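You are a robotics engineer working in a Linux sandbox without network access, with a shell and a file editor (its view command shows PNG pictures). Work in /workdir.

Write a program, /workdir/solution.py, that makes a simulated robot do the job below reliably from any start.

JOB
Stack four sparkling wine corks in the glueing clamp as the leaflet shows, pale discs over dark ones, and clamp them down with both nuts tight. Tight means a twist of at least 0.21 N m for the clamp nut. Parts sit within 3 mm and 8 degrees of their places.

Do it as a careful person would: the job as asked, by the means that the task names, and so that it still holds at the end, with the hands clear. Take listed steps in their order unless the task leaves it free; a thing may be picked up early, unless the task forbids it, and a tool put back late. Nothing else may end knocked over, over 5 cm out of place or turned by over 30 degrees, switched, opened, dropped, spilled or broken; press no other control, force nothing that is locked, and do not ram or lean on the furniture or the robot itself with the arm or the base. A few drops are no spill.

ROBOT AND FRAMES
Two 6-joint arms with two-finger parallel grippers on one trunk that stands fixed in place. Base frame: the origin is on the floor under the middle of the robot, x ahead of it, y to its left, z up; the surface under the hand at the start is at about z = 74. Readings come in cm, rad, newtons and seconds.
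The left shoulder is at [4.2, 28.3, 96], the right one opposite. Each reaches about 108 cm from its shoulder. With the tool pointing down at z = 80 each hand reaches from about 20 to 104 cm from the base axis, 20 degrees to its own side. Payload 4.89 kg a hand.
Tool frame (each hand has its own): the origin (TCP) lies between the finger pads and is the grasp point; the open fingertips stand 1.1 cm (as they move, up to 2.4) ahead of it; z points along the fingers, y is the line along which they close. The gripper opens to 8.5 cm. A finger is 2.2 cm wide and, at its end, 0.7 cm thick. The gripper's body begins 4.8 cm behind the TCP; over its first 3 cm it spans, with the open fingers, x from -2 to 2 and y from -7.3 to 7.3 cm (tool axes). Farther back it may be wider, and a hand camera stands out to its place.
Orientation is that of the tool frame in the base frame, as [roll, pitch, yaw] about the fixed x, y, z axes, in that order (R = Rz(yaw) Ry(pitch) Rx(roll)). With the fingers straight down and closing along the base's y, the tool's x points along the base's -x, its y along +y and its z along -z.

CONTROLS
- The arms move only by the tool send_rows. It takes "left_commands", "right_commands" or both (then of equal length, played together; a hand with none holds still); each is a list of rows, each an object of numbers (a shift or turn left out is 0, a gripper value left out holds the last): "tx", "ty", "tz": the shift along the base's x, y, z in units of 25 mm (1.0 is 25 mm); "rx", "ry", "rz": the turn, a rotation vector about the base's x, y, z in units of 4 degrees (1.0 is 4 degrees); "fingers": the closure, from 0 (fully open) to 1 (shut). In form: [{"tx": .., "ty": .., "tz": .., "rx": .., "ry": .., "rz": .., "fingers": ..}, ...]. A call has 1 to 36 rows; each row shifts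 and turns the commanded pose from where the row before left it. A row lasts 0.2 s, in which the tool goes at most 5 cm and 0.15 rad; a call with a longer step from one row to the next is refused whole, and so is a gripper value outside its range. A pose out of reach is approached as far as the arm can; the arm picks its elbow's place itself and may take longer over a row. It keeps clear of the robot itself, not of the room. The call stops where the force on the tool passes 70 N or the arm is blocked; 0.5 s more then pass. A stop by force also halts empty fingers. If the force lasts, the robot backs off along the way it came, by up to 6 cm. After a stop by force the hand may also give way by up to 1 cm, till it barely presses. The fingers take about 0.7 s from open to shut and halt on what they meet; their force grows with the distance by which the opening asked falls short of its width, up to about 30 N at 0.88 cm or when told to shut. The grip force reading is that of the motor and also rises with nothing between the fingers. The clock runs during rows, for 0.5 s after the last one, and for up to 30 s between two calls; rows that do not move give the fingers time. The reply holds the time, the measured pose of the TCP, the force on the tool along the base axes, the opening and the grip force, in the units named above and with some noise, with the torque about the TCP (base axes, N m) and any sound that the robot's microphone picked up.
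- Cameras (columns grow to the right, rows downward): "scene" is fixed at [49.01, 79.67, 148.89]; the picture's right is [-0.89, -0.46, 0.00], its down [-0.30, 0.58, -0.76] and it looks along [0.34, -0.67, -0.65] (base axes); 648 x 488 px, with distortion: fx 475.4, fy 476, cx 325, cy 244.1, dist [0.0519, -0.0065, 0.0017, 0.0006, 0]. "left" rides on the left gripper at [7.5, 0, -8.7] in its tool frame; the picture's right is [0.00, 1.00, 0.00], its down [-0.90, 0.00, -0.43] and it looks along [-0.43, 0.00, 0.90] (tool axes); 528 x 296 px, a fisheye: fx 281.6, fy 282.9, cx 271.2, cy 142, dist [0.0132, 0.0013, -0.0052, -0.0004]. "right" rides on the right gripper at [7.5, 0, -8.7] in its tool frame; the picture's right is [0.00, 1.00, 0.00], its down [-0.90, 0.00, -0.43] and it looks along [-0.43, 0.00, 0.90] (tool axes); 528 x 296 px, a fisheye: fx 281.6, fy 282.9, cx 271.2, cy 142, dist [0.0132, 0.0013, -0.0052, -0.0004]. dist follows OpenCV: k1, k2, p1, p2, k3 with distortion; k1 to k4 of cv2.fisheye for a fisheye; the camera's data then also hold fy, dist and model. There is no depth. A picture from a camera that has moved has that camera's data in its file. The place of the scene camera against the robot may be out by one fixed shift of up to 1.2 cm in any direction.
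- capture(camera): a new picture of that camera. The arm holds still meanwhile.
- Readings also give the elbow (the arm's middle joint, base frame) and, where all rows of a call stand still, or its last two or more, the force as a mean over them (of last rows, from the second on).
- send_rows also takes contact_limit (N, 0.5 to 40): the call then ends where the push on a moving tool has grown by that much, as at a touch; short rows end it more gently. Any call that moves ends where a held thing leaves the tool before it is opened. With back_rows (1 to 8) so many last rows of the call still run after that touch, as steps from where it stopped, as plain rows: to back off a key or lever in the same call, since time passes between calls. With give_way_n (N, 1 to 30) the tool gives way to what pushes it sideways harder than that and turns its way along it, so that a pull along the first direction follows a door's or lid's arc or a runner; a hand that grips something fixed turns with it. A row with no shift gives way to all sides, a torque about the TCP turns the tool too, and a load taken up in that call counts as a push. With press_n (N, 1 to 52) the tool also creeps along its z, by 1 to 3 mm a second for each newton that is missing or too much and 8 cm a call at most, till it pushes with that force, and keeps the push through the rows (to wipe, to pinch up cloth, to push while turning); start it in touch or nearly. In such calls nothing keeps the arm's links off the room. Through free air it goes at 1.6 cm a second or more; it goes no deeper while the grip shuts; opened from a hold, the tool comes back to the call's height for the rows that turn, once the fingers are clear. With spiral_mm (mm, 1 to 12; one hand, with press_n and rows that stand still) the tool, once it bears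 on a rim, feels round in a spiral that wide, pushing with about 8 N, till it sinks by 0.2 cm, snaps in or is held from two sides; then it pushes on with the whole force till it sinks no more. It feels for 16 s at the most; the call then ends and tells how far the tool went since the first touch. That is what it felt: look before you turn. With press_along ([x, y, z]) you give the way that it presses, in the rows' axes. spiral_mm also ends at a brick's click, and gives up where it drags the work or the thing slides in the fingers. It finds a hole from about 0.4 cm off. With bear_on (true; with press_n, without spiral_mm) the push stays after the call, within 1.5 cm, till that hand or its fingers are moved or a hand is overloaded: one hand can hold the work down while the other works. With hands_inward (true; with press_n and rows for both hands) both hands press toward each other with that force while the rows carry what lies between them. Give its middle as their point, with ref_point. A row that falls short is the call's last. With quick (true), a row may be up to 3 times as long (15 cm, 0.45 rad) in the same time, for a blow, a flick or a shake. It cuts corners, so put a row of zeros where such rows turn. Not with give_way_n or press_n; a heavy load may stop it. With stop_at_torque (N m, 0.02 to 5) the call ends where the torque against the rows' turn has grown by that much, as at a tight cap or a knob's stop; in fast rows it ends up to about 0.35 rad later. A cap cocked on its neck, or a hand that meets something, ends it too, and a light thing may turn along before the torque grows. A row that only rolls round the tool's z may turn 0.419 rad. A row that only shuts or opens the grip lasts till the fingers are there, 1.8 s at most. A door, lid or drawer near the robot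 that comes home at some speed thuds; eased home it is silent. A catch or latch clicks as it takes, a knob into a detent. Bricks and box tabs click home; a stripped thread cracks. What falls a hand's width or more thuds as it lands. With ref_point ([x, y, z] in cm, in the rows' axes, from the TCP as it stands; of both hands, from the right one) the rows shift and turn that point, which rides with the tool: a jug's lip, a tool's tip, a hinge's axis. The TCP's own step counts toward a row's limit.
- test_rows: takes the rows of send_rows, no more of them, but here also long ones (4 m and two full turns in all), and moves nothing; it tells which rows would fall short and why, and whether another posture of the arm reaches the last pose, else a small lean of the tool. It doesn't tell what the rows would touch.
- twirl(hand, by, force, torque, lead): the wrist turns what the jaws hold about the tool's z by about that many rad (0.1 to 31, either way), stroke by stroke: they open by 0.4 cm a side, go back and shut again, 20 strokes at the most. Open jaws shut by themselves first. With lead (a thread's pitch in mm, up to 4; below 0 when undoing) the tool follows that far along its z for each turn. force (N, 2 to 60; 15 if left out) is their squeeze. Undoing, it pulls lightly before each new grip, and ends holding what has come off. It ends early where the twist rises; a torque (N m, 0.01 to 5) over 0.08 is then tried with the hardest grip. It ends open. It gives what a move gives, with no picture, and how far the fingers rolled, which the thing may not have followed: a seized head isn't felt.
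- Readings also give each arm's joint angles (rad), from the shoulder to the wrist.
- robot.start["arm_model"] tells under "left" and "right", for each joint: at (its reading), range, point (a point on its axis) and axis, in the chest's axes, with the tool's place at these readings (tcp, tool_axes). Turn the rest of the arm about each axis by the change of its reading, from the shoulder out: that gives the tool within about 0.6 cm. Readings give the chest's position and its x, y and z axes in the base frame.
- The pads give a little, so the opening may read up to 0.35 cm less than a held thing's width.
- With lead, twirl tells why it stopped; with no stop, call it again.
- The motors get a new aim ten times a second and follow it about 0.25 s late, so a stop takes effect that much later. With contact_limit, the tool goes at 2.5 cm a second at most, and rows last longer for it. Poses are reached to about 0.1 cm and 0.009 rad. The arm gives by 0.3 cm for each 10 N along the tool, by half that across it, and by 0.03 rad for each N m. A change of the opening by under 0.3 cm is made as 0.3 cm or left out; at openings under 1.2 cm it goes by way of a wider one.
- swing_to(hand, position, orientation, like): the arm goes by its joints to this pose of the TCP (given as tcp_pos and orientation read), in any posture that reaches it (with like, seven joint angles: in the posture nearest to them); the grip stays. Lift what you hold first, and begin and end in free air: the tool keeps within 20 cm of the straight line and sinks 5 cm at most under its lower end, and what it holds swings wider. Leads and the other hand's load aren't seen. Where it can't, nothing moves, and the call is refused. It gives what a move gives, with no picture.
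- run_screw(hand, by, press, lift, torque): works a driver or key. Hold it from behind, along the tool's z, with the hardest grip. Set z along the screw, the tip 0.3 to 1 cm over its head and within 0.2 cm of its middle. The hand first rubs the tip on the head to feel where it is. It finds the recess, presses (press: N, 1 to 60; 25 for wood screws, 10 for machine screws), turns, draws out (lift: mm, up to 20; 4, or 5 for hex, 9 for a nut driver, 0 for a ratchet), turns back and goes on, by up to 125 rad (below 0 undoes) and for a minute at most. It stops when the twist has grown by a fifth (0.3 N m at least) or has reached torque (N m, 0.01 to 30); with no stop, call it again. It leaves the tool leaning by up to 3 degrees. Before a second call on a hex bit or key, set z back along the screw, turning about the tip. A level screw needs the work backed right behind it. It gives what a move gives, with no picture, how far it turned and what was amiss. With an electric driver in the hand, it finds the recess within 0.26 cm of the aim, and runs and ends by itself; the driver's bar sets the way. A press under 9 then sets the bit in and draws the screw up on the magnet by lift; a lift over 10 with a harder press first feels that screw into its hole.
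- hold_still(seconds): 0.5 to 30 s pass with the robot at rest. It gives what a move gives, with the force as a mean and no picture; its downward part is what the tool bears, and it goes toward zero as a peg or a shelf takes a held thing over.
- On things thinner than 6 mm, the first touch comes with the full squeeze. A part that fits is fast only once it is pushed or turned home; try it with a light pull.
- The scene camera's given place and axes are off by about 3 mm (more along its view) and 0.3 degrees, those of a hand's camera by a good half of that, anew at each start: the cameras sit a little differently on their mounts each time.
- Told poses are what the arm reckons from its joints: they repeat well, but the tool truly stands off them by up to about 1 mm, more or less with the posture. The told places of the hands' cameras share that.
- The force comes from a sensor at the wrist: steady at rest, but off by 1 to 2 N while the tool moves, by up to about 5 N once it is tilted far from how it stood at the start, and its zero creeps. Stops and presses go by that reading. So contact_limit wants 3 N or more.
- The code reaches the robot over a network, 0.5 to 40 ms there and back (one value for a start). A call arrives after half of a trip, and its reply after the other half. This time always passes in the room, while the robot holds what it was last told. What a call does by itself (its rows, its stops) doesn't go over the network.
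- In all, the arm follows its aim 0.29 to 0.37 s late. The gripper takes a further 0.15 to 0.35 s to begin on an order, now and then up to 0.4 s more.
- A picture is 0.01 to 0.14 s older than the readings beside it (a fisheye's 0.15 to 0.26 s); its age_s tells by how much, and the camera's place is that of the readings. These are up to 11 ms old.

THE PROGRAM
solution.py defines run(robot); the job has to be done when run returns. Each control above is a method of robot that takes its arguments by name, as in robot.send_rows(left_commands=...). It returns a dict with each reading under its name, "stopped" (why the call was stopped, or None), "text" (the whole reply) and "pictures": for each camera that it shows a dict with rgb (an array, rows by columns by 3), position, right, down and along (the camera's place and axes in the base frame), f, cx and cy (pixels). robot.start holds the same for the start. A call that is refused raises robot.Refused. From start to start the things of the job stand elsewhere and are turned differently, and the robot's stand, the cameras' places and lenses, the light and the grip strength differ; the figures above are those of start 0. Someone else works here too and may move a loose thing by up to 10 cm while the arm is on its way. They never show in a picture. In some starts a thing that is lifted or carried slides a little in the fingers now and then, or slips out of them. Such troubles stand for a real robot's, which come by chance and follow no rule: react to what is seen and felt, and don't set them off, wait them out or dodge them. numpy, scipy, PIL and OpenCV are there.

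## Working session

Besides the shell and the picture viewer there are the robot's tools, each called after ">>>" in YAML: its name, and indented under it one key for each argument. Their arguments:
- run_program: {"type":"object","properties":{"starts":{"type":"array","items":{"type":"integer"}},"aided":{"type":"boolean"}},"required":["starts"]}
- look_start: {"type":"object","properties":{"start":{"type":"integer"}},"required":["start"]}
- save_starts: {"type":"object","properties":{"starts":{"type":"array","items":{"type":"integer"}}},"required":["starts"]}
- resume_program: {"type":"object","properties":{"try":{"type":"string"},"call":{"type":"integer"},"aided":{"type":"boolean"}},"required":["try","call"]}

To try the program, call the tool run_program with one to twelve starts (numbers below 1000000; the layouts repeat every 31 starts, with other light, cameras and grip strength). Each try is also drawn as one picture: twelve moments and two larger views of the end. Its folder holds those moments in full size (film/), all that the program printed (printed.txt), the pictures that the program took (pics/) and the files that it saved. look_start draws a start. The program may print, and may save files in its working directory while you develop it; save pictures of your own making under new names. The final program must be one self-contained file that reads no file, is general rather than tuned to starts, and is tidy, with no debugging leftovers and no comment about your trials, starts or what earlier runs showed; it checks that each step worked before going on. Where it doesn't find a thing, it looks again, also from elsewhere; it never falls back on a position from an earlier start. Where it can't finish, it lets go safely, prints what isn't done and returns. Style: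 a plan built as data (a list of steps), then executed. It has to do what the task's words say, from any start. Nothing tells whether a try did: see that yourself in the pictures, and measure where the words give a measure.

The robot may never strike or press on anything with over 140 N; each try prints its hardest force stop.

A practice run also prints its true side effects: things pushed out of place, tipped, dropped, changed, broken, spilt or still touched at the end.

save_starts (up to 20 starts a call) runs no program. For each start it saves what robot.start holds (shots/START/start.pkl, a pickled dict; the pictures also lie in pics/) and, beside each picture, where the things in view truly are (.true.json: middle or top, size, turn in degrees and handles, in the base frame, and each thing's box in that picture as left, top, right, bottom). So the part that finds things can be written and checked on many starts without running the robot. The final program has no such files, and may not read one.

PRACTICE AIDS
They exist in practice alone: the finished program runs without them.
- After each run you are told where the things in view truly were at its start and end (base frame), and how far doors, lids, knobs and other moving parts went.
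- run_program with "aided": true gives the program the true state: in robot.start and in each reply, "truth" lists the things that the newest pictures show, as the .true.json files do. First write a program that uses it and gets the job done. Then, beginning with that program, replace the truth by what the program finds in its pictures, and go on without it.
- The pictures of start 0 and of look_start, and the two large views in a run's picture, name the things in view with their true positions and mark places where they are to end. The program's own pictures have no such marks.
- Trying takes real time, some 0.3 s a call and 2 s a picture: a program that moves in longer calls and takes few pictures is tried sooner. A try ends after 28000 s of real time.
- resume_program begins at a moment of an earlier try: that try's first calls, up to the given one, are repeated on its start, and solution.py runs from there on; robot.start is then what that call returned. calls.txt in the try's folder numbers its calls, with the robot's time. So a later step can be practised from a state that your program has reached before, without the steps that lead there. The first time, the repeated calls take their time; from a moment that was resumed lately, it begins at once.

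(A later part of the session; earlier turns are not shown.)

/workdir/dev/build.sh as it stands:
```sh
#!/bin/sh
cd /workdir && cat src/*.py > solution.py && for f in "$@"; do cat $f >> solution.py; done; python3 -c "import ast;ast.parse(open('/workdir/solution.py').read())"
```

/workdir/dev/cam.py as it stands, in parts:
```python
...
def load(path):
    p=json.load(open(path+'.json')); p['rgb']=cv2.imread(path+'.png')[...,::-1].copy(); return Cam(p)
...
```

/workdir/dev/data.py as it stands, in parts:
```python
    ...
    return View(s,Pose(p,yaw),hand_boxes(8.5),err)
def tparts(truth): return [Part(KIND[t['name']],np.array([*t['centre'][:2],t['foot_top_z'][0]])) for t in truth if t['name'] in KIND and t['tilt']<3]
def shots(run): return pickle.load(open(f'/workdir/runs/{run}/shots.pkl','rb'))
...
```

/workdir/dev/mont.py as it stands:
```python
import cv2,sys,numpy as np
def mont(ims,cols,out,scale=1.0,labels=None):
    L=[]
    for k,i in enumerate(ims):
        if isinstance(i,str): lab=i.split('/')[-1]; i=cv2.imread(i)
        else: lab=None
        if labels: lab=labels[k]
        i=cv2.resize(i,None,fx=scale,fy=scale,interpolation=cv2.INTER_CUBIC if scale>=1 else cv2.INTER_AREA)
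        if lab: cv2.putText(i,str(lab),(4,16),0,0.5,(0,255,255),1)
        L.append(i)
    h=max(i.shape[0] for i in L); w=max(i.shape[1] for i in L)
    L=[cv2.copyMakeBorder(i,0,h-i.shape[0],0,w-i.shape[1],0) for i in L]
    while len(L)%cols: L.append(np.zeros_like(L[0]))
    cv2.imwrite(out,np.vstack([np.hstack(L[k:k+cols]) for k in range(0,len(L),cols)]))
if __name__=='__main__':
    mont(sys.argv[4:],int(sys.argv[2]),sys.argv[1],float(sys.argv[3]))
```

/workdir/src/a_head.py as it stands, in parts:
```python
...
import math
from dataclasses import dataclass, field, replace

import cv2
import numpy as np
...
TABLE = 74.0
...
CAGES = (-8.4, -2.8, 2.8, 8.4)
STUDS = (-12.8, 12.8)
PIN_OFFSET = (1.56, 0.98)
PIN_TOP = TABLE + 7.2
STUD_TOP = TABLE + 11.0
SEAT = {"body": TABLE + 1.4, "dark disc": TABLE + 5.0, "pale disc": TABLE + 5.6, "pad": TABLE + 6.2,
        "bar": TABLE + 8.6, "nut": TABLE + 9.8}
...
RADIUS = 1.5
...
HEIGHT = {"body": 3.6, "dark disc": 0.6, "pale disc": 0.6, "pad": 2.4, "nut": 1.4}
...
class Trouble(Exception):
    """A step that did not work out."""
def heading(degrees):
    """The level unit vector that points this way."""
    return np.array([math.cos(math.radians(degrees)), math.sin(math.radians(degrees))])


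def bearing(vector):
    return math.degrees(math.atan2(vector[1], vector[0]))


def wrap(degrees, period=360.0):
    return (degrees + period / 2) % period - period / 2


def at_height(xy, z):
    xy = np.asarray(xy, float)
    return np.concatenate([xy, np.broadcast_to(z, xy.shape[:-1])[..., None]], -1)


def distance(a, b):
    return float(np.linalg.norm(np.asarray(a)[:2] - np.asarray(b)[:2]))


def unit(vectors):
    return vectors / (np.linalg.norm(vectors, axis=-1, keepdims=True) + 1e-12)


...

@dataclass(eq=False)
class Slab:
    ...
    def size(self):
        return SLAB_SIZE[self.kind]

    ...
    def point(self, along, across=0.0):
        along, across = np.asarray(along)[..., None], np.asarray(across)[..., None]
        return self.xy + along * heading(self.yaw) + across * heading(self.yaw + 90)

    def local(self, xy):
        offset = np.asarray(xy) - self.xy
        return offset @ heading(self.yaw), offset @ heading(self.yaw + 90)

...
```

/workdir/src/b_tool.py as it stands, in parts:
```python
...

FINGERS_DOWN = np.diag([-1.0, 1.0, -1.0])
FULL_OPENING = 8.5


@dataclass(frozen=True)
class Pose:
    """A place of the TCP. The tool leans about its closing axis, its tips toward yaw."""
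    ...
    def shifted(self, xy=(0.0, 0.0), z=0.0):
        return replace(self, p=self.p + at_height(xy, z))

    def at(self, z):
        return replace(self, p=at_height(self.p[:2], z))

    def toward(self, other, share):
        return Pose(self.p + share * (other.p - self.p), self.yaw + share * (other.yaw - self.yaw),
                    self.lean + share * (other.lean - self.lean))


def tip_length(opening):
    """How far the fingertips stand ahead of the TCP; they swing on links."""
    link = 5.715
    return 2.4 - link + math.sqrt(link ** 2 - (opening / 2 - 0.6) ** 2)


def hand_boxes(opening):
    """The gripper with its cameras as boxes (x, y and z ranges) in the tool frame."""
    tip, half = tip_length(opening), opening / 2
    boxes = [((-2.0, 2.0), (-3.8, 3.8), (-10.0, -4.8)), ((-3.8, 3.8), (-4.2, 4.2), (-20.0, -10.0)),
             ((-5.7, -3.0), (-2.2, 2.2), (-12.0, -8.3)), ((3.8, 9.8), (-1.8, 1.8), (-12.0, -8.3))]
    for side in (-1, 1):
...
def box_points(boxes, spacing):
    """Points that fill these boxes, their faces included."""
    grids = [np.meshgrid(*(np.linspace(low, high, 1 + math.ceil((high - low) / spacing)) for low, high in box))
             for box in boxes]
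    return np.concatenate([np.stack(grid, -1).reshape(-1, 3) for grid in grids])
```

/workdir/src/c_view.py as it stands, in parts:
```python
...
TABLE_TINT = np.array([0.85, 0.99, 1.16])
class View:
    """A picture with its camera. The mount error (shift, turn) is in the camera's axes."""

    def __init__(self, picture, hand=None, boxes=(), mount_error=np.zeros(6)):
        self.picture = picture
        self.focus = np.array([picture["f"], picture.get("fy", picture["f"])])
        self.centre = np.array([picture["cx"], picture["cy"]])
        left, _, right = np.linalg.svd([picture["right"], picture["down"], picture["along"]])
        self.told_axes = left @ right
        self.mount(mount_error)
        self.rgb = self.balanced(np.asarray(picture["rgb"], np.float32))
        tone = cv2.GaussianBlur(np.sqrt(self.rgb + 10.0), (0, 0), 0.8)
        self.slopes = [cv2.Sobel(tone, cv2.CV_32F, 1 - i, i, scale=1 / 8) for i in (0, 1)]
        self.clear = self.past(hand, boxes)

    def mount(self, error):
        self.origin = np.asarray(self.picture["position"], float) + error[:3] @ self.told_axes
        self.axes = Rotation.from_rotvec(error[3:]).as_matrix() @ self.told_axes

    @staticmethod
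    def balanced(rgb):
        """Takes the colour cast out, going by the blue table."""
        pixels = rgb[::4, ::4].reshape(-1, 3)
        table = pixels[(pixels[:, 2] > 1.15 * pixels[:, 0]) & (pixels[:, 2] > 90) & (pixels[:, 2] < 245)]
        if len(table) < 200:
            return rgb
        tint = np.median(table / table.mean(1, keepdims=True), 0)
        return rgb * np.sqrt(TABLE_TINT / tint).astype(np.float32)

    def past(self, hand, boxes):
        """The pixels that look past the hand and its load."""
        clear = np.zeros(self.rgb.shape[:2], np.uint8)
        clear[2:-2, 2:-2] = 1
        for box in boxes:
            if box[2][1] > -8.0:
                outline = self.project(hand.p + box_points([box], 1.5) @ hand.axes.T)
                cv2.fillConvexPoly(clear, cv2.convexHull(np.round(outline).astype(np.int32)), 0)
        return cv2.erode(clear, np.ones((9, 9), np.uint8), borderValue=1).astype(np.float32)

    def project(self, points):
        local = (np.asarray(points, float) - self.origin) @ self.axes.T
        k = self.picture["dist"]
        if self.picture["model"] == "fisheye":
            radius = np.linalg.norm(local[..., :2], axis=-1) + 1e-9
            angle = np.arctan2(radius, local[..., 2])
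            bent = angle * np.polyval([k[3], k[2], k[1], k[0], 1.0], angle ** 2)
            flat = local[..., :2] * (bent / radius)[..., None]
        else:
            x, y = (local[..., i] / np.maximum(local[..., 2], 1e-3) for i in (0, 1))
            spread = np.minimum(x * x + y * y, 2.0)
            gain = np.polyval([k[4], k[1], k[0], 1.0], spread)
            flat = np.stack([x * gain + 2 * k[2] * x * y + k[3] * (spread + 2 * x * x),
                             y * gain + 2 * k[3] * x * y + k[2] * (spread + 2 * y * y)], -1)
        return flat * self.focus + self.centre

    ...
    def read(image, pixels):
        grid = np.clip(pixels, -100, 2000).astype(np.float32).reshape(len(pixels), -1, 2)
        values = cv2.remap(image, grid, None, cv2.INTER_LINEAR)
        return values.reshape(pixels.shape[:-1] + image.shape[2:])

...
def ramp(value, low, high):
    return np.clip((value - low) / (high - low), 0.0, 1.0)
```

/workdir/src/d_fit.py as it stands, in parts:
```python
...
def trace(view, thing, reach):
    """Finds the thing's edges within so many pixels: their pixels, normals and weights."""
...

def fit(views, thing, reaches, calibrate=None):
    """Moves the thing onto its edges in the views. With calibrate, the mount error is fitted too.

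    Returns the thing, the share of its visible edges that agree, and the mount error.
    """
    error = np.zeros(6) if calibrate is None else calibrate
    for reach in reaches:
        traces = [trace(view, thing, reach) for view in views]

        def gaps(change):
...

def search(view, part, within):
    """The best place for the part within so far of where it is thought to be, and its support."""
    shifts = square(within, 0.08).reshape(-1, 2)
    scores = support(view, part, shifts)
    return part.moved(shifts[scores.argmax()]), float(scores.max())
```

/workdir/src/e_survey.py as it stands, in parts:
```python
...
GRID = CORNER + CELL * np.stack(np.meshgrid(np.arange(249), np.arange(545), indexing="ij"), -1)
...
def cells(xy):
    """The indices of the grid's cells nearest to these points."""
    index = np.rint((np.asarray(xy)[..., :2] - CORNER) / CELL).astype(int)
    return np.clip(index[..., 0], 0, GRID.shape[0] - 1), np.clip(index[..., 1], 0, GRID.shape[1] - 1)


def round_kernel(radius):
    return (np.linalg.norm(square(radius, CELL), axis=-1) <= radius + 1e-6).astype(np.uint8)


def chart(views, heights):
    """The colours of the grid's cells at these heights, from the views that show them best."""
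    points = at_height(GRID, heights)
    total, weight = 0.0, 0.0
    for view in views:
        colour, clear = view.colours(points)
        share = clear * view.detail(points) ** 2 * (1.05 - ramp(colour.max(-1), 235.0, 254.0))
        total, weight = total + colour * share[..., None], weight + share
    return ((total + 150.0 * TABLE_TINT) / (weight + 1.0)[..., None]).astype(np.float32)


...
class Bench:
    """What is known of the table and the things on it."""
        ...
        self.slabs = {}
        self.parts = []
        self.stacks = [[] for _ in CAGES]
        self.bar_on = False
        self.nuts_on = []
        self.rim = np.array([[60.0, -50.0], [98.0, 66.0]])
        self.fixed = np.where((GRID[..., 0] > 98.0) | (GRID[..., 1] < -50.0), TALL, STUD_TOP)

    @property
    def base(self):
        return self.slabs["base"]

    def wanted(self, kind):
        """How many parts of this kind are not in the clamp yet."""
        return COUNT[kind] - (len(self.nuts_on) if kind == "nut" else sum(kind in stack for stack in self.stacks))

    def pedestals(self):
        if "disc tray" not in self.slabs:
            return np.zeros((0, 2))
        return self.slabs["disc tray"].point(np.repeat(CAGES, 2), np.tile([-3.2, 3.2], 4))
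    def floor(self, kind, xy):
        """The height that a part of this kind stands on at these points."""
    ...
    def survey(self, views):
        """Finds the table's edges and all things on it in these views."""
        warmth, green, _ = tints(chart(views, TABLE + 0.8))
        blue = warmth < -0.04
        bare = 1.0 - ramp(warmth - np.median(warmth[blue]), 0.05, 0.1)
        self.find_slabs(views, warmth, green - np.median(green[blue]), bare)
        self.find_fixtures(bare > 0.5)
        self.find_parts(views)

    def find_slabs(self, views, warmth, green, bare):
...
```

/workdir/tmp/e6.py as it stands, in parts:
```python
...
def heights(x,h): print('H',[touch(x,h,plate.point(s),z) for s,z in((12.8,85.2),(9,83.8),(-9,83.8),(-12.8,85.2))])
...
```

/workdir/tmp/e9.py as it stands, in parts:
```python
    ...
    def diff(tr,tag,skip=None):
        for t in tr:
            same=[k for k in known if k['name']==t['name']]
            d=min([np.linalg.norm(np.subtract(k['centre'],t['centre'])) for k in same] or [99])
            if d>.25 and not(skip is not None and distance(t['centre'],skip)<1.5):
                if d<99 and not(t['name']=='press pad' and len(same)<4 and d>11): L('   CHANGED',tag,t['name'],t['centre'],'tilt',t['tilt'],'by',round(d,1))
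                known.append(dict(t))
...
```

View /workdir/tmp/a.png

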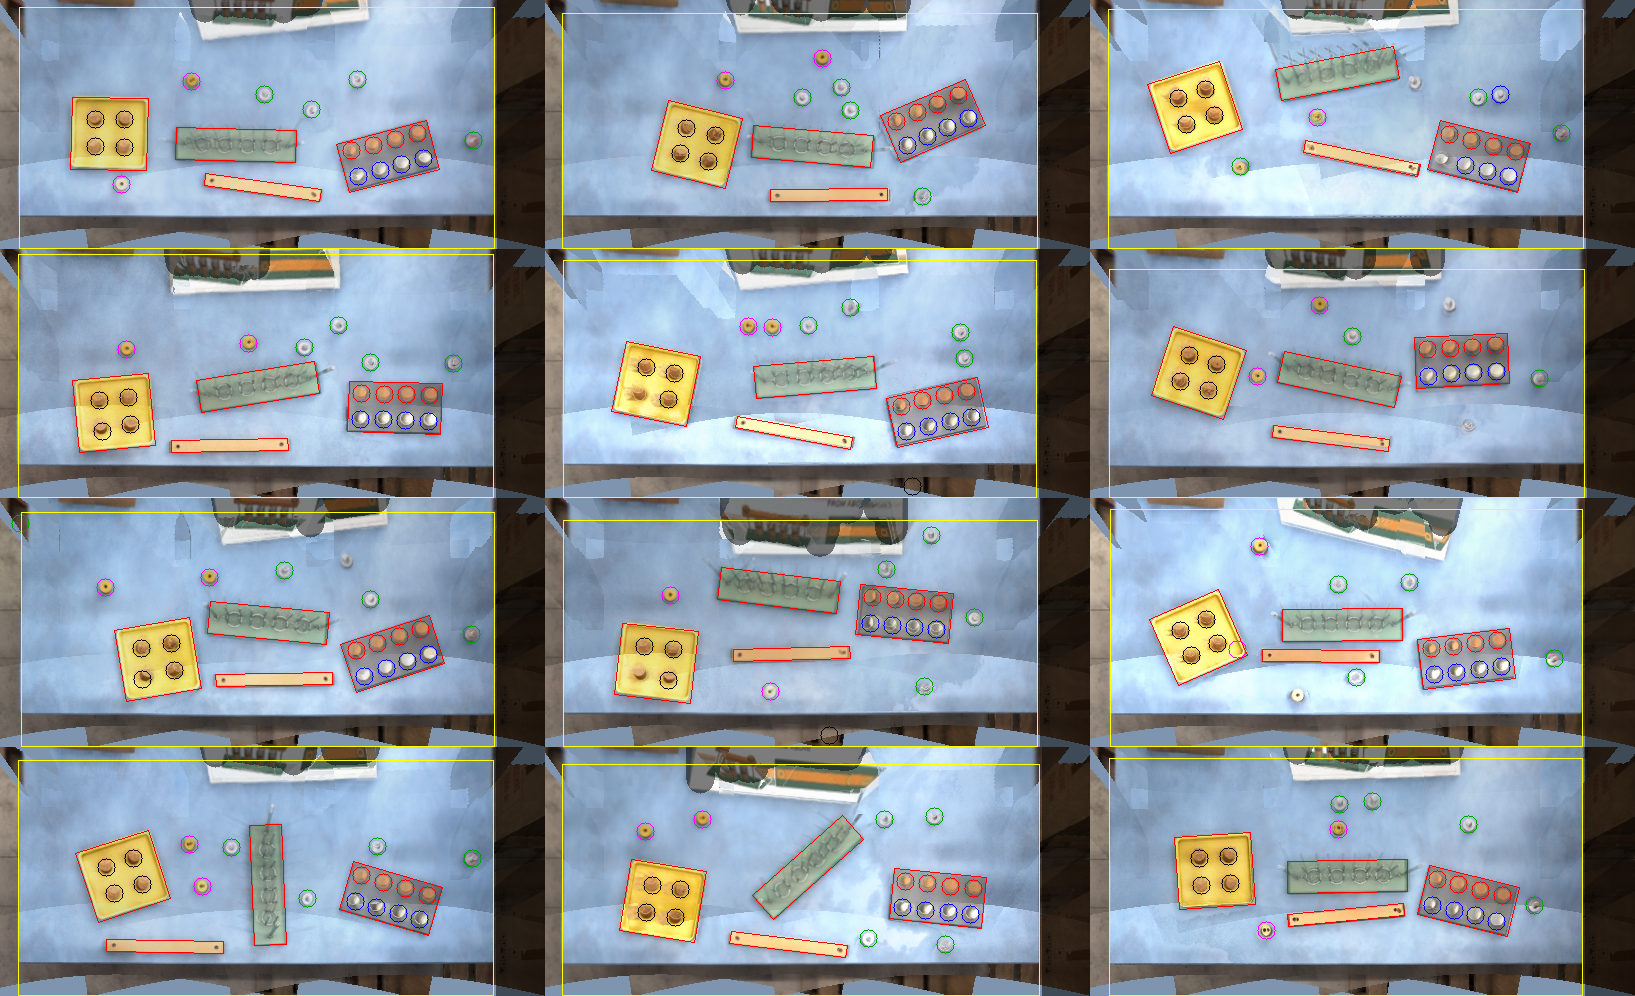

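```bash
cd /workdir && python3 - <<'EOF'
import re
p='src/c_view.py'; s=open(p).read()
s=s.replace('''        tint = np.median(table / table.mean(1, keepdims=True), 0)
        return rgb * np.sqrt(TABLE_TINT / tint).astype(np.float32)
''','''        gain = np.sqrt(TABLE_TINT / np.median(table / table.mean(1, keepdims=True), 0))
        return np.minimum(rgb * np.float32(gain / gain.min()), 255.0)
''').replace('"""Takes the colour cast out, going by the blue table."""','"""Takes the colour cast out, going by the blue table; what is overexposed stays white."""')
open(p,'w').write(s)
p='src/e_survey.py'; s=open(p).read()
s=s.replace("((total + 150.0 * TABLE_TINT) / (weight + 1.0)[..., None])","((total + 1.0) / (weight + 0.01)[..., None])")
s=s.replace("""        blue = warmth < -0.04
        bare = 1.0 - ramp(warmth - np.median(warmth[blue]), 0.05, 0.1)
        self.find_slabs(views, warmth, green - np.median(green[blue]), bare)
""","""        blue = warmth < -0.04
        bare = ramp(warmth / np.median(warmth[blue]), 0.2, 0.5)
        self.find_slabs(views, warmth, green - np.median(green[blue]), bare)
""")
open(p,'w').write(s)

p='src/d_fit.py'; s=open(p).read()
a=s.index('def fit('); b=s.index('def search(')
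s=s[:a]+'''def gaps(view, thing, traced, change):
    """How many pixels the traced edges lie off those of the thing, were it shifted and turned so."""
    points, found, normals = traced[:3]
    offset, (cosine, sine) = points[:, :2] - thing.xy, heading(change[2])
    moved = at_height(thing.xy + change[:2] + offset @ [[cosine, sine], [-sine, cosine]], points[:, 2])
    return ((view.project(moved) - found) * normals).sum(-1)


def adjust(views, things, reaches, mount_error=None):
    """Moves the things onto their edges in the views, and with a mount error to begin with, fits that too.

    Returns the things, the share of their visible edges that agree, and the mount error.
    """
    count = len(things)
    spread = np.concatenate([np.tile([3.0, 3.0, 10.0], count), [0.5], [0.15] * 3, [0.003] * 3])
    extra = [0.0] if mount_error is None else [0.0, *mount_error]
    for reach in reaches:
        traces = [(view, i, trace(view, things[i], reach)) for view in views for i in range(count)]

        def misfits(change):
            for view in views if mount_error is not None else ():
                view.mount(change[-6:])
            return [gaps(view, things[i], traced, change[3 * i:3 * i + 3]) + change[3 * count]
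                    for view, i, traced in traces]

        weights, clear = (np.concatenate([traced[i] for _, _, traced in traces]) for i in (3, 4))
        change = optimize.least_squares(
            lambda x: np.concatenate([np.concatenate(misfits(x)) * weights, 0.3 * x / spread[:len(x)]]),
            np.concatenate([np.zeros(3 * count), extra]), loss="soft_l1", f_scale=0.4, x_scale="jac",
            ftol=1e-4, max_nfev=20).x
        share = ((np.abs(np.concatenate(misfits(change))) < 1.0) & (weights > 0.3)).sum() / max(clear.sum(), 20)
        things = [thing.moved(change[3 * i:3 * i + 3]) for i, thing in enumerate(things)]
        extra = change[3 * count:]
    return things, share, extra[1:]


def fit(views, thing, reaches):
    """The thing moved onto its edges in the views, and the share of them that agree."""
    things, share, _ = adjust(views, [thing], reaches)
    return things[0], share


'''+s[b:]
open(p,'w').write(s)

p='src/b_tool.py'; s=open(p).read()
s=s.replace('''    @property
    def axes(self):
        return Rotation.from_euler("yz", [-self.lean, self.yaw], degrees=True).as_matrix() @ FINGERS_DOWN
''','''    @cached_property
    def axes(self):
        (x, y), (cosine, sine) = heading(self.yaw), heading(self.lean)
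        return np.array([[-x * cosine, -y, x * sine], [-y * cosine, x, y * sine], [-sine, 0.0, -cosine]])

    @property
    def wrist(self):
        return self.p - TOOL_LENGTH * self.axes[:, 2]
''').replace('FINGERS_DOWN = np.diag([-1.0, 1.0, -1.0])\n','TOOL_LENGTH = 24.2\n').replace('@dataclass(frozen=True)','@dataclass(eq=False)')
a=s.index('    def toward('); b=s.index('def tip_length')
s=s[:a]+'''    def toward(self, other, share):
        """A pose on the way to the other, on which the wrist goes straight as seen from above."""
        pose = Pose(self.p + share * (other.p - self.p), self.yaw + share * (other.yaw - self.yaw),
                    self.lean + share * (other.lean - self.lean))
        return pose.shifted((self.wrist + share * (other.wrist - self.wrist) - pose.wrist)[:2])

    def way_to(self, other, step):
        """The poses up to the other one, at most so far and 7.5 degrees apart."""
        turn = math.hypot(other.yaw - self.yaw, other.lean - self.lean)
        for count in itertools.count(max(1, math.ceil(turn / 7.5))):
            way = [self.toward(other, i / count) for i in range(count + 1)]
            if np.linalg.norm(np.diff([pose.p for pose in way], axis=0), axis=1).max() <= step:
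                return way[1:]


'''+s[b:]
s=s.rstrip('\n')+'''


@lru_cache
def hand_points(opening):
    return box_points(hand_boxes(opening), 0.9)


# For each kind: the width that is gripped, and above the foot the height of the grip and of the fingertips.
GRIP = {"body": (3.0, 2.6, 1.4), "dark disc": (3.0, 0.3, -0.7), "pale disc": (3.0, 0.3, -0.7),
        "pad": (1.5, 2.0, 0.95), "nut": (3.0, 1.1, 0.2), "bar": (3.0, 0.95, 0.2)}
GRIP_PLAY = 1.1


def pinch(point, lowest, width, yaw, lean):
    """The pose that has this point between the fingers, with the fingertips down to that height."""
    cosine, sine = heading(abs(lean))
    depth = (point[2] - lowest - 1.1 * sine) / cosine
    return Pose(point + (depth - tip_length(width)) * Pose(point, yaw, lean).axes[:, 2], yaw, lean)


def grasp(thing, yaw, lean, floor=-np.inf):
    """The pose in which the fingers hold this thing, their tips clear of the floor."""
    width, height, tips = GRIP[thing.kind]
    return pinch(at_height(thing.xy, thing.foot + height), max(thing.foot + tips, floor + 0.1), width, yaw, lean)

'''
open(p,'w').write(s)
p='src/a_head.py'; s=open(p).read()
s=s.replace("from dataclasses import dataclass, field, replace\n","from dataclasses import dataclass, field, replace\nfrom functools import cached_property, lru_cache\n")
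open(p,'w').write(s)
EOF
cat > src/f_reach.py <<'EOF'

# ---------------------------------------------------------------- reach and room

WRIST_ASIDE = 13.35
WRIST_LINK = 10.0
LONGEST_SPAN = 80.1
WIDEST_ROLL = 162.0
LINK_RADIUS = 6.0


class Relief:
    """The heights of all that stands on the table, but for the things, cages and studs left out."""

    def __init__(self, bench, without=()):
        self.heights = bench.fixed.astype(np.float32)
        for slab in bench.slabs.values():
            if slab not in without:
                self.add_slab(slab)
        for part in bench.parts:
            if part not in without:
                self.add_round(part.xy, RADIUS, part.top + 0.2)
        if "base" in bench.slabs and "clamp" not in without:
            self.add_clamp(bench, without)

    def add(self, xy, extent, inside, top):
        (x0, x1), (y0, y1) = cells([xy - extent - 1.0, xy + extent + 1.0])
        window = self.heights[x0:x1, y0:y1]
        np.maximum(window, np.where(inside(GRID[x0:x1, y0:y1]) < 0.3, top, TABLE), out=window)

    def add_round(self, xy, radius, top):
        self.add(xy, radius, lambda points: np.linalg.norm(points - xy, axis=-1) - radius, top)

    def add_slab(self, slab):
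        self.add(slab.xy, math.hypot(*slab.size[:2]) / 2, slab.outside, slab.top)

    def add_clamp(self, bench, without):
        for along, stack in zip(CAGES, bench.stacks):
            if along not in without:
                for sign in itertools.product((-1, 1), repeat=2):
                    self.add_round(bench.base.point(*(np.multiply(sign, PIN_OFFSET) + [along, 0])), 0.3, PIN_TOP + 0.3)
                for kind in stack:
                    self.add_round(bench.base.point(along), GRIP[kind][0] / 2, SEAT[kind] + HEIGHT[kind])
        for along in STUDS:
            if along not in without:
                self.add_round(bench.base.point(along), 1.5 if bench.bar_on else 0.5, STUD_TOP + 0.3)
        if bench.bar_on:
            self.add_slab(replace(bench.base, kind="bar", foot=SEAT["bar"]))

    @cached_property
    def wide(self):
        """The heights with room to spare, for travelling."""
        return cv2.dilate(self.heights, round_kernel(1.0)) + 0.8

    @cached_property
    def widest(self):
        """The heights that the middles of the arm's links must stay above."""
        return cv2.dilate(self.heights, round_kernel(LINK_RADIUS)) + LINK_RADIUS


def height_above(heights, points):
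    return float((points[:, 2] - heights[cells(points)]).min())


@dataclass(eq=False)
class Arm:
    """The geometry of an arm; its wrist lies aside of its plane, toward the robot's middle."""
    shoulder: np.ndarray

    def facing(self, wrist):
        offset = wrist[:2] - self.shoulder[:2]
        return bearing(offset) + np.sign(self.shoulder[1]) * math.degrees(math.asin(WRIST_ASIDE / math.hypot(*offset)))

    def links(self, pose):
        """Points in the wrist's three joints and in the forearm."""
        wrist = pose.wrist
        (x, y), (a, b, c) = heading(self.facing(wrist)), pose.axes[:, 2]
        second = wrist - WRIST_LINK * unit(np.array([-c * x, -c * y, a * x + b * y]))
        first = second + np.sign(self.shoulder[1]) * WRIST_ASIDE * np.array([-y, x, 0.0])
        return np.array([wrist, second, first, *(first + share * (self.shoulder - first) for share in (0.1, 0.2))])

    def unwound(self, pose):
        """The same pose, its yaw counted as the wrist has to roll to it."""
        facing = self.facing(pose.wrist)
        return replace(pose, yaw=facing + wrap(pose.yaw - facing))

    def slack(self, pose):
        """How much longer the arm could stretch in this pose; below zero where it is out of reach."""
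        wrist, second, first = self.links(pose)[:3]
        roll = math.degrees(math.acos(np.clip((second - wrist) @ pose.axes[:, 0] / WRIST_LINK, -1.0, 1.0)))
        return LONGEST_SPAN - float(np.linalg.norm(first - self.shoulder)) if roll < WIDEST_ROLL else -99.0

    def room(self, pose, relief, shape, travelling=False):
        """How far the arm, with this shape on its tool, stays clear of things and of its limits."""
        room = min(self.slack(pose), height_above(relief.widest, self.links(pose)))
        if room < -1.0:
            return room
        return min(room, height_above(relief.wide if travelling else relief.heights, pose.p + shape @ pose.axes.T))

    def drawn_in(self, pose, by):
        return pose.shifted(by * unit(self.shoulder[:2] - pose.wrist[:2]))

    def route(self, start, goal, relief, shape):
        """The corners of a clear and low way from one pose to the other."""
        start, goal = self.unwound(start), self.unwound(goal)
        least = min(0.0, *(self.room(pose, relief, shape, True) - 0.05 for pose in (start, goal)))
        detours = itertools.product((None, 0, 2, 4, 7, 10, 14), (0, 3, 7, 14))
        for rise, draw in sorted(detours, key=lambda detour: (-1 if detour[0] is None else detour[0]) + detour[1]):
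            ends = [pose if rise is None else pose.at(max(start.p[2], goal.p[2]) + rise) for pose in (start, goal)]
            corners = [start, *(self.drawn_in(pose, draw) for pose in ends), goal]
            if all(self.room(pose, relief, shape, True) >= least
                   for a, b in zip(corners, corners[1:]) for pose in a.way_to(b, 1.5)):
                return [b for a, b in zip(corners, corners[1:]) if np.linalg.norm(b.p - a.p) > 0.01] or [goal]
        raise Trouble("there is no clear way for the hand")

EOF
sh dev/build.sh; sed -i 's/FINGERS_DOWN/np.diag([-1.,1,-1])/' dev/xlib.py; python3 - <<'EOF'
import sys; sys.path.insert(0,'/workdir/dev')
from data import *
st=pickle.load(open('/workdir/shots/30/start.pkl','rb'))
for side in('left','right'):
    m=st['arm_model'][side]; sh=np.array(m['point'][0])+st['chest position']
    a=Arm(sh); p=Pose(np.array(st[side+'_tcp_pos']),0,0)
    print(sh,a.links(p)[:3]-st['chest position'],m['point'][4:],a.slack(p))
a=Arm(np.array([6,42,96.]))
for z in (78,86,90):
    print(z,[ (r,round(a.slack(Pose(np.array([6+r,42,z]))),1)) for r in (89,90,91,92)])
EOF
grep -n "left_commands\|right_commands" runs/016_start3/calls.txt | head -3; sed -n 1,12p runs/015_start1/log.txt
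```

```text
[ 5.99 42.02 95.99] [[64.99 20.49 30.57]
 [55.08 21.84 30.57]
 [56.88 35.07 30.57]] [[56.78, 34.43, 30.57], [55.08, 21.84, 30.57], [64.98, 20.5, 20.57]] 20.336060998163383
[  5.99 -41.98  95.99] [[ 50.25 -33.31  33.  ]
 [ 40.31 -32.25  33.  ]
 [ 38.89 -45.52  33.  ]] [[38.95, -44.84, 33.0], [40.31, -32.21, 33.0], [50.25, -33.28, 22.99]] 33.378707152307555
78 [(89, 1.9), (90, 0.9), (91, -0.2), (92, -1.2)]
86 [(89, 0.8), (90, -0.2), (91, -1.2), (92, -2.2)]
90 [(89, 0.0), (90, -1.0), (91, -2.0), (92, -2.9)]
cork body t 18.9 w 3.08 | lift [ 0.06 -0.08 -0.05] tilt 0 w 3.08 | carry [ 0.09 -0.03 -0.01] tilt 0 w 3.08 | back [ 0.04 -0.01 -0.02] tilt 0 w 3.08
cork body t 38.4 w 3.08 | lift [ 0.06 -0.06 -0.01] tilt 1 w 3.08 | carry [-0.03 -0.04 -0.  ] tilt 0 w 3.08 | back [ 0.02 -0.06 -0.02] tilt 0 w 3.08
cork body t 58.8 w 3.08 | lift [-0.11  0.05 -0.05] tilt 1 w 3.08 | carry [-0.04  0.02  0.02] tilt 0 w 3.08 | back [-0.    0.02  0.03] tilt 0 w 3.04
cork body t 78.9 w 3.08 | lift [0.01 0.06 0.01] tilt 0 w 3.08 | carry [0.05 0.05 0.02] tilt 0 w 3.08 | back [-0.02  0.04 -0.  ] tilt 0 w 3.08
dark cork disc t 102.4 w 3.08 | lift [-0.08  0.06 -0.01] tilt 0 w 3.08 | carry [-0.1   0.06 -0.05] tilt 0 w 3.08 | back [-0.    0.06  0.02] tilt 0 w 3.08
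pale cork disc t 122.2 w 3.08 | lift [-0.   -0.05 -0.07] tilt 1 w 3.08 | carry [0.03 0.04 0.01] tilt 0 w 3.08 | back [ 0.01 -0.05  0.03] tilt 0 w 3.08
dark cork disc t 141.9 w 3.08 | lift [ 0.03  0.01 -0.01] tilt 0 w 3.08 | carry [-0.01  0.04 -0.01] tilt 0 w 3.08 | back [0.09 0.02 0.02] tilt 0 w 3.08
pale cork disc t 161.4 w 3.08 | lift [-0.01  0.05  0.01] tilt 0 w 3.08 | carry [ 0.02  0.05 -0.  ] tilt 1 w 3.08 | back [0.02 0.06 0.05] tilt 1 w 3.08
dark cork disc t 181.2 w 3.08 | lift [ 0.04 -0.02 -0.04] tilt 1 w 3.08 | carry [0.03 0.03 0.12] tilt 0 w 3.04 | back [ 0.07 -0.1   0.17] tilt 0 w 3.04
press pad t 201.3 w 1.47 | lift [-0.04 -0.01 -0.02] tilt 1 w 1.47 | carry [-0.04  0.02 -0.06] tilt 0 w 1.47 | back [-0.08 -0.03 -0.01] tilt 0 w 1.47
press pad t 222.4 w 1.5 | lift [-0.01  0.05  0.05] tilt 1 w 1.5 | carry [-0.09  0.05 -0.02] tilt 0 w 1.5 | back [-0.03 -0.03 -0.03] tilt 0 w 1.5
```

```bash
cd /workdir && cat > src/g_hand.py <<'EOF'

# ---------------------------------------------------------------- moving the hands

MOST_ROWS = 36
ROW_SHIFT = 2.5
ROW_TURN = 4.0
STILL = {"tx": 0.0}


class Hand:
    """An arm with its gripper and camera. Both hands share the newest readings."""

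    def __init__(self, robot, side, readings):
        self.robot, self.side, self.readings = robot, side, readings
        self.arm = Arm(np.add(robot.start["arm_model"][side]["point"][0], robot.start["chest position"]))
        self.mount_error = np.zeros(6)
        self.calibrated = False
        self.base = None
        self.held = None
        self.load = []

    def reading(self, name):
        return np.array(self.readings[f"{self.side}_{name}"], float)

    @property
    def width(self):
        return float(self.reading("grip_width"))

    @property
    def axes(self):
        return Rotation.from_euler("xyz", self.reading("orientation")).as_matrix()

    @property
    def pose(self):
        axes = self.axes
        yaw = bearing(axes[:, 1]) - 90
        lean = bearing([-axes[2, 2], axes[:2, 2] @ heading(yaw)])
        return self.arm.unwound(Pose(self.reading("tcp_pos"), yaw, lean))

    def shape(self, opening=None):
        """Points on the hand and its load, in the tool frame."""
        points = hand_points(round(min(self.width, FULL_OPENING) if opening is None else opening, 1))
        return np.concatenate([points, *self.load])

    def rows(self, way):
        """The rows that lead through these poses, from where the hand is."""
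        rows, p, axes = [], self.reading("tcp_pos"), self.axes
        for pose in way:
            turn = Rotation.from_matrix(pose.axes @ axes.T).as_rotvec(degrees=True)
            values = [*(pose.p - p) / ROW_SHIFT, *turn / ROW_TURN]
            rows.append(dict(zip(("tx", "ty", "tz", "rx", "ry", "rz"), map(float, values))))
            p, axes = pose.p, pose.axes
        return rows

    def call(self, control, **arguments):
        """Calls a control of the robot and tells why it stopped, if it did."""
        self.readings.update(getattr(self.robot, control)(**arguments))
        stopped = self.readings["stopped"]
        if stopped and "left the tool" in stopped:
            self.held, self.load = None, []
            raise Trouble("the part slipped out of the fingers")
        return stopped

    def send(self, rows, **options):
        for first in range(0, len(rows), MOST_ROWS):
            stopped = self.call("send_rows", **{f"{self.side}_commands": rows[first:first + MOST_ROWS]}, **options)
            if stopped:
                return stopped
        return None

    def move(self, *corners, opening=None, step=4.0):
        """Goes through these poses, pausing at each, and comes to rest in the last."""
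        way = [self.pose]
        for corner in corners:
            way += way[-1].way_to(self.arm.unwound(corner), step)
            way.append(way[-1])
        rows = self.rows(way[1:]) + [STILL]
        if opening is not None:
            rows[0]["fingers"] = 1.0 - opening / FULL_OPENING
        stopped = self.send(rows)
        if stopped or np.linalg.norm(self.pose.p - way[-1].p) > 0.6:
            raise Trouble(f"the {self.side} hand did not arrive: {stopped or 'it fell short'}")

    def travel(self, goal, relief, opening=None):
        shape = np.concatenate([self.shape(), self.shape(opening)])
        self.move(*self.arm.route(self.pose, goal, relief, shape), opening=opening)

    def feel(self, goal, force=6.0, step=0.4):
        """Goes to the pose unless something bars the way; tells how far it stopped short."""
        short = np.inf
        for _ in range(6):
            stopped = self.send(self.rows(self.pose.way_to(self.arm.unwound(goal), step)), contact_limit=force)
            before, short = short, float(np.linalg.norm(self.pose.p - goal.p))
            if not stopped or short < 0.15 or short > before - 0.15:
                break
        return short

    def grip(self, width):
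        self.send([{"fingers": float(np.clip(1.0 - width / FULL_OPENING, 0.0, 1.0))}])

    def look(self):
        picture = self.robot.capture(camera=self.side)["pictures"][self.side]
        pose = self.pose
        outlines = [box_points([box], 1.5) for box in hand_boxes(min(self.width, FULL_OPENING)) if box[2][1] > -8.0]
        return View(picture, [pose.p + points @ pose.axes.T for points in outlines + self.load], self.mount_error)

EOF
python3 - <<'EOF'
p='/workdir/src/c_view.py'; s=open(p).read()
s=s.replace("def __init__(self, picture, hand=None, boxes=(), mount_error=np.zeros(6)):","def __init__(self, picture, in_the_way, mount_error):")
s=s.replace("self.clear = self.past(hand, boxes)","self.clear = self.past(in_the_way)")
a=s.index("    def past("); b=s.index("    def project(")
s=s[:a]+'''    def past(self, bodies):
        """The pixels that look past these bodies, each given by points."""
        clear = np.zeros(self.rgb.shape[:2], np.uint8)
        clear[2:-2, 2:-2] = 1
        for points in bodies:
            cv2.fillConvexPoly(clear, cv2.convexHull(np.round(self.project(points)).astype(np.int32)), 0)
        return cv2.erode(clear, np.ones((9, 9), np.uint8), borderValue=1).astype(np.float32)

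'''+s[b:]
a=s.index("        k = self.picture[\"dist\"]"); b=s.index("    @staticmethod\n    def read")
s=s[:a]+'''        k1, k2, k3, k4 = self.picture["dist"]
        radius = np.hypot(local[..., 0], local[..., 1]) + 1e-9
        angle = np.arctan2(radius, local[..., 2])
        squared = angle * angle
        bent = angle * (1.0 + squared * (k1 + squared * (k2 + squared * (k3 + squared * k4))))
        return local[..., :2] * (bent / radius)[..., None] * self.focus + self.centre

'''+s[b:]
s=s.replace('"""A picture with its camera. The mount error','"""A picture from a hand\'s fisheye camera. The mount error').replace('picture.get("fy", picture["f"])','picture["fy"]')
open(p,'w').write(s)
p='/workdir/dev/data.py'; s=open(p).read()
a=s.index("def hv("); b=s.index("def tparts")
s=s[:a]+'''def spose(s):
    if 'R' in s:
        R=s['R']; yaw=bearing(R[:,1])-90
        return Pose(s['tcp'],yaw,math.degrees(math.atan2(R[:2,2]@heading(yaw),-R[2,2])))
    yaw=bearing(s['along']); return Pose(s['position']+np.r_[7.5*heading(yaw),-8.75],yaw)
def hv(s,err=np.zeros(6)):
    pose=spose(s)
    o=[box_points([b],1.5) for b in hand_boxes(min(s.get('w',8.5),8.5)) if b[2][1]>-8]+list(s.get('load',[]))
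    return View(s,[pose.p+q@pose.axes.T for q in o],err)
'''+s[b:]
open(p,'w').write(s)
EOF
cat > dev/spy.py <<'EOF'

import pickle as _pickle, sys as _sys, time as _time
np.set_printoptions(precision=2,suppress=True,linewidth=200)
class Spy:
    """dev only: logs every call and keeps the pictures."""
    def __init__(s,robot):
        s.r=robot; s.start=robot.start; s.Refused=robot.Refused; s.last=robot.start; s.shots=[]; s.n=0
        s.f=open('log.txt','w'); s.truth=robot.start.get('truth'); s.hands={}
    def log(s,*a): print(*a,file=s.f,flush=True)
    def save(s): _pickle.dump(s.shots,open('shots.pkl','wb'))
    def who(s):
        f=_sys._getframe(2); names=[]
        while f and len(names)<4:
            n=f.f_code.co_name
            if n not in('call','send','<listcomp>','<genexpr>','<lambda>','run','_run','execute','<module>'): names.append(n)
            if n in('run','_run'): break
            f=f.f_back
        return '<'.join(names)
    def __getattr__(s,name):
        def call(**k):
            s.n+=1; who=s.who()
            try: r=getattr(s.r,name)(**k)
            except s.Refused as e: s.log(f'  #{s.n} {name} REFUSED {e}'); raise
            if r.get('truth'): s.truth=r['truth']
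            if name=='capture':
                c=k['camera']; p=dict(r['pictures'][c]); p.update(name=who,cam=c,truth=r.get('truth'),n=s.n)
                if c!='scene':
                    p.update(tcp=np.array(s.last[c+'_tcp_pos']),R=Rotation.from_euler('xyz',s.last[c+'_orientation']).as_matrix(),w=s.last[c+'_grip_width'])
                    if c in s.hands: p.update(load=list(s.hands[c].load),err=np.array(s.hands[c].mount_error))
                s.shots.append(p); s.log(f'  #{s.n} shot {len(s.shots)-1} {c} {who}')
            else:
                s.last=r
                for h in('left','right'):
                    if h+'_commands' in k or k.get('hand')==h:
                        R=Rotation.from_euler('xyz',r[h+'_orientation']).as_matrix(); yaw=wrap(bearing(R[:,1])-90)
                        lean=bearing([-R[2,2],R[:2,2]@heading(yaw)])
                        x=' '.join(f'{a}={b}' for a,b in k.items() if 'commands' not in a and a!='hand')
                        s.log(f"  #{s.n} t{r['clock']} {h[0]} {who} {len(k.get(h+'_commands',[]))}r {x} {r[h+'_tcp_pos']} y{yaw:.1f} l{lean:.1f} F{r[h+'_contact_force']} w{r[h+'_grip_width']}"+(f" STOP {r['stopped'][:60]}" if r['stopped'] else '')+(f" rolled {r.get('fingers rolled')}" if name=='twirl' else ''))
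            return r
        return call
EOF
cat > tmp/e10.py <<'EOF'
def run(robot):
    robot=Spy(robot); readings=dict(robot.start); b=Bench()
    H={s:Hand(robot,s,readings) for s in('left','right')}; robot.hands=H
    PARK={'left':Pose(np.array([52,46,102.])),'right':Pose(np.array([52,-26,102.]))}
    S={'left':[(70,42),(87,42),(84,8),(70,8)],'right':[(70,-24),(86,-24)]}
    try:
        H['right'].move(PARK['right']); views=[]
        for s in('left','right'):
            for x,y in S[s]:
                H[s].move(Pose(np.array([x,y,97.]))); views.append(H[s].look())
            H[s].move(PARK[s])
        T=robot.start['truth']
        for s,name in(('left','cork body'),('right','pale cork disc')):
            h=H[s]; P=[t for t in T if t['name']==name]
            t=min(P,key=lambda t:distance(t['centre'],(70,25 if s=='left' else -20)))
            p=np.array([*t['centre'][:2],t['foot_top_z'][1]]); f=h.arm.facing(p)
            h.move(Pose(at_height(p[:2],92),f))
            for dy,z in((-120,7),(0,7),(120,7),(60,15)):
                h.move(Pose(p+[0,0,z+(2 if s=='right' else 0)],f+dy),opening=4.1); h.look()
            tb=[t for t in T if t['name']=='clamp base'][0]
            for dy in(-50,0,50):
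                yaw=wrap(tb['yaw']+90-f,180)+f+dy
                g=Pose(at_height(np.array(tb['centre'][:2])-3*heading(yaw),89.),yaw)
                if h.arm.slack(g)<0: g=h.arm.drawn_in(g,0.5-h.arm.slack(g)*1.1)
                if g.p[0]<92: h.move(h.pose.at(max(89,h.pose.p[2])),g); h.look()
            h.move(PARK[s])
    except Trouble as e: print(e)
    robot.save()
EOF
sh dev/build.sh dev/spy.py tmp/e10.py
```

```text
(no output)
```

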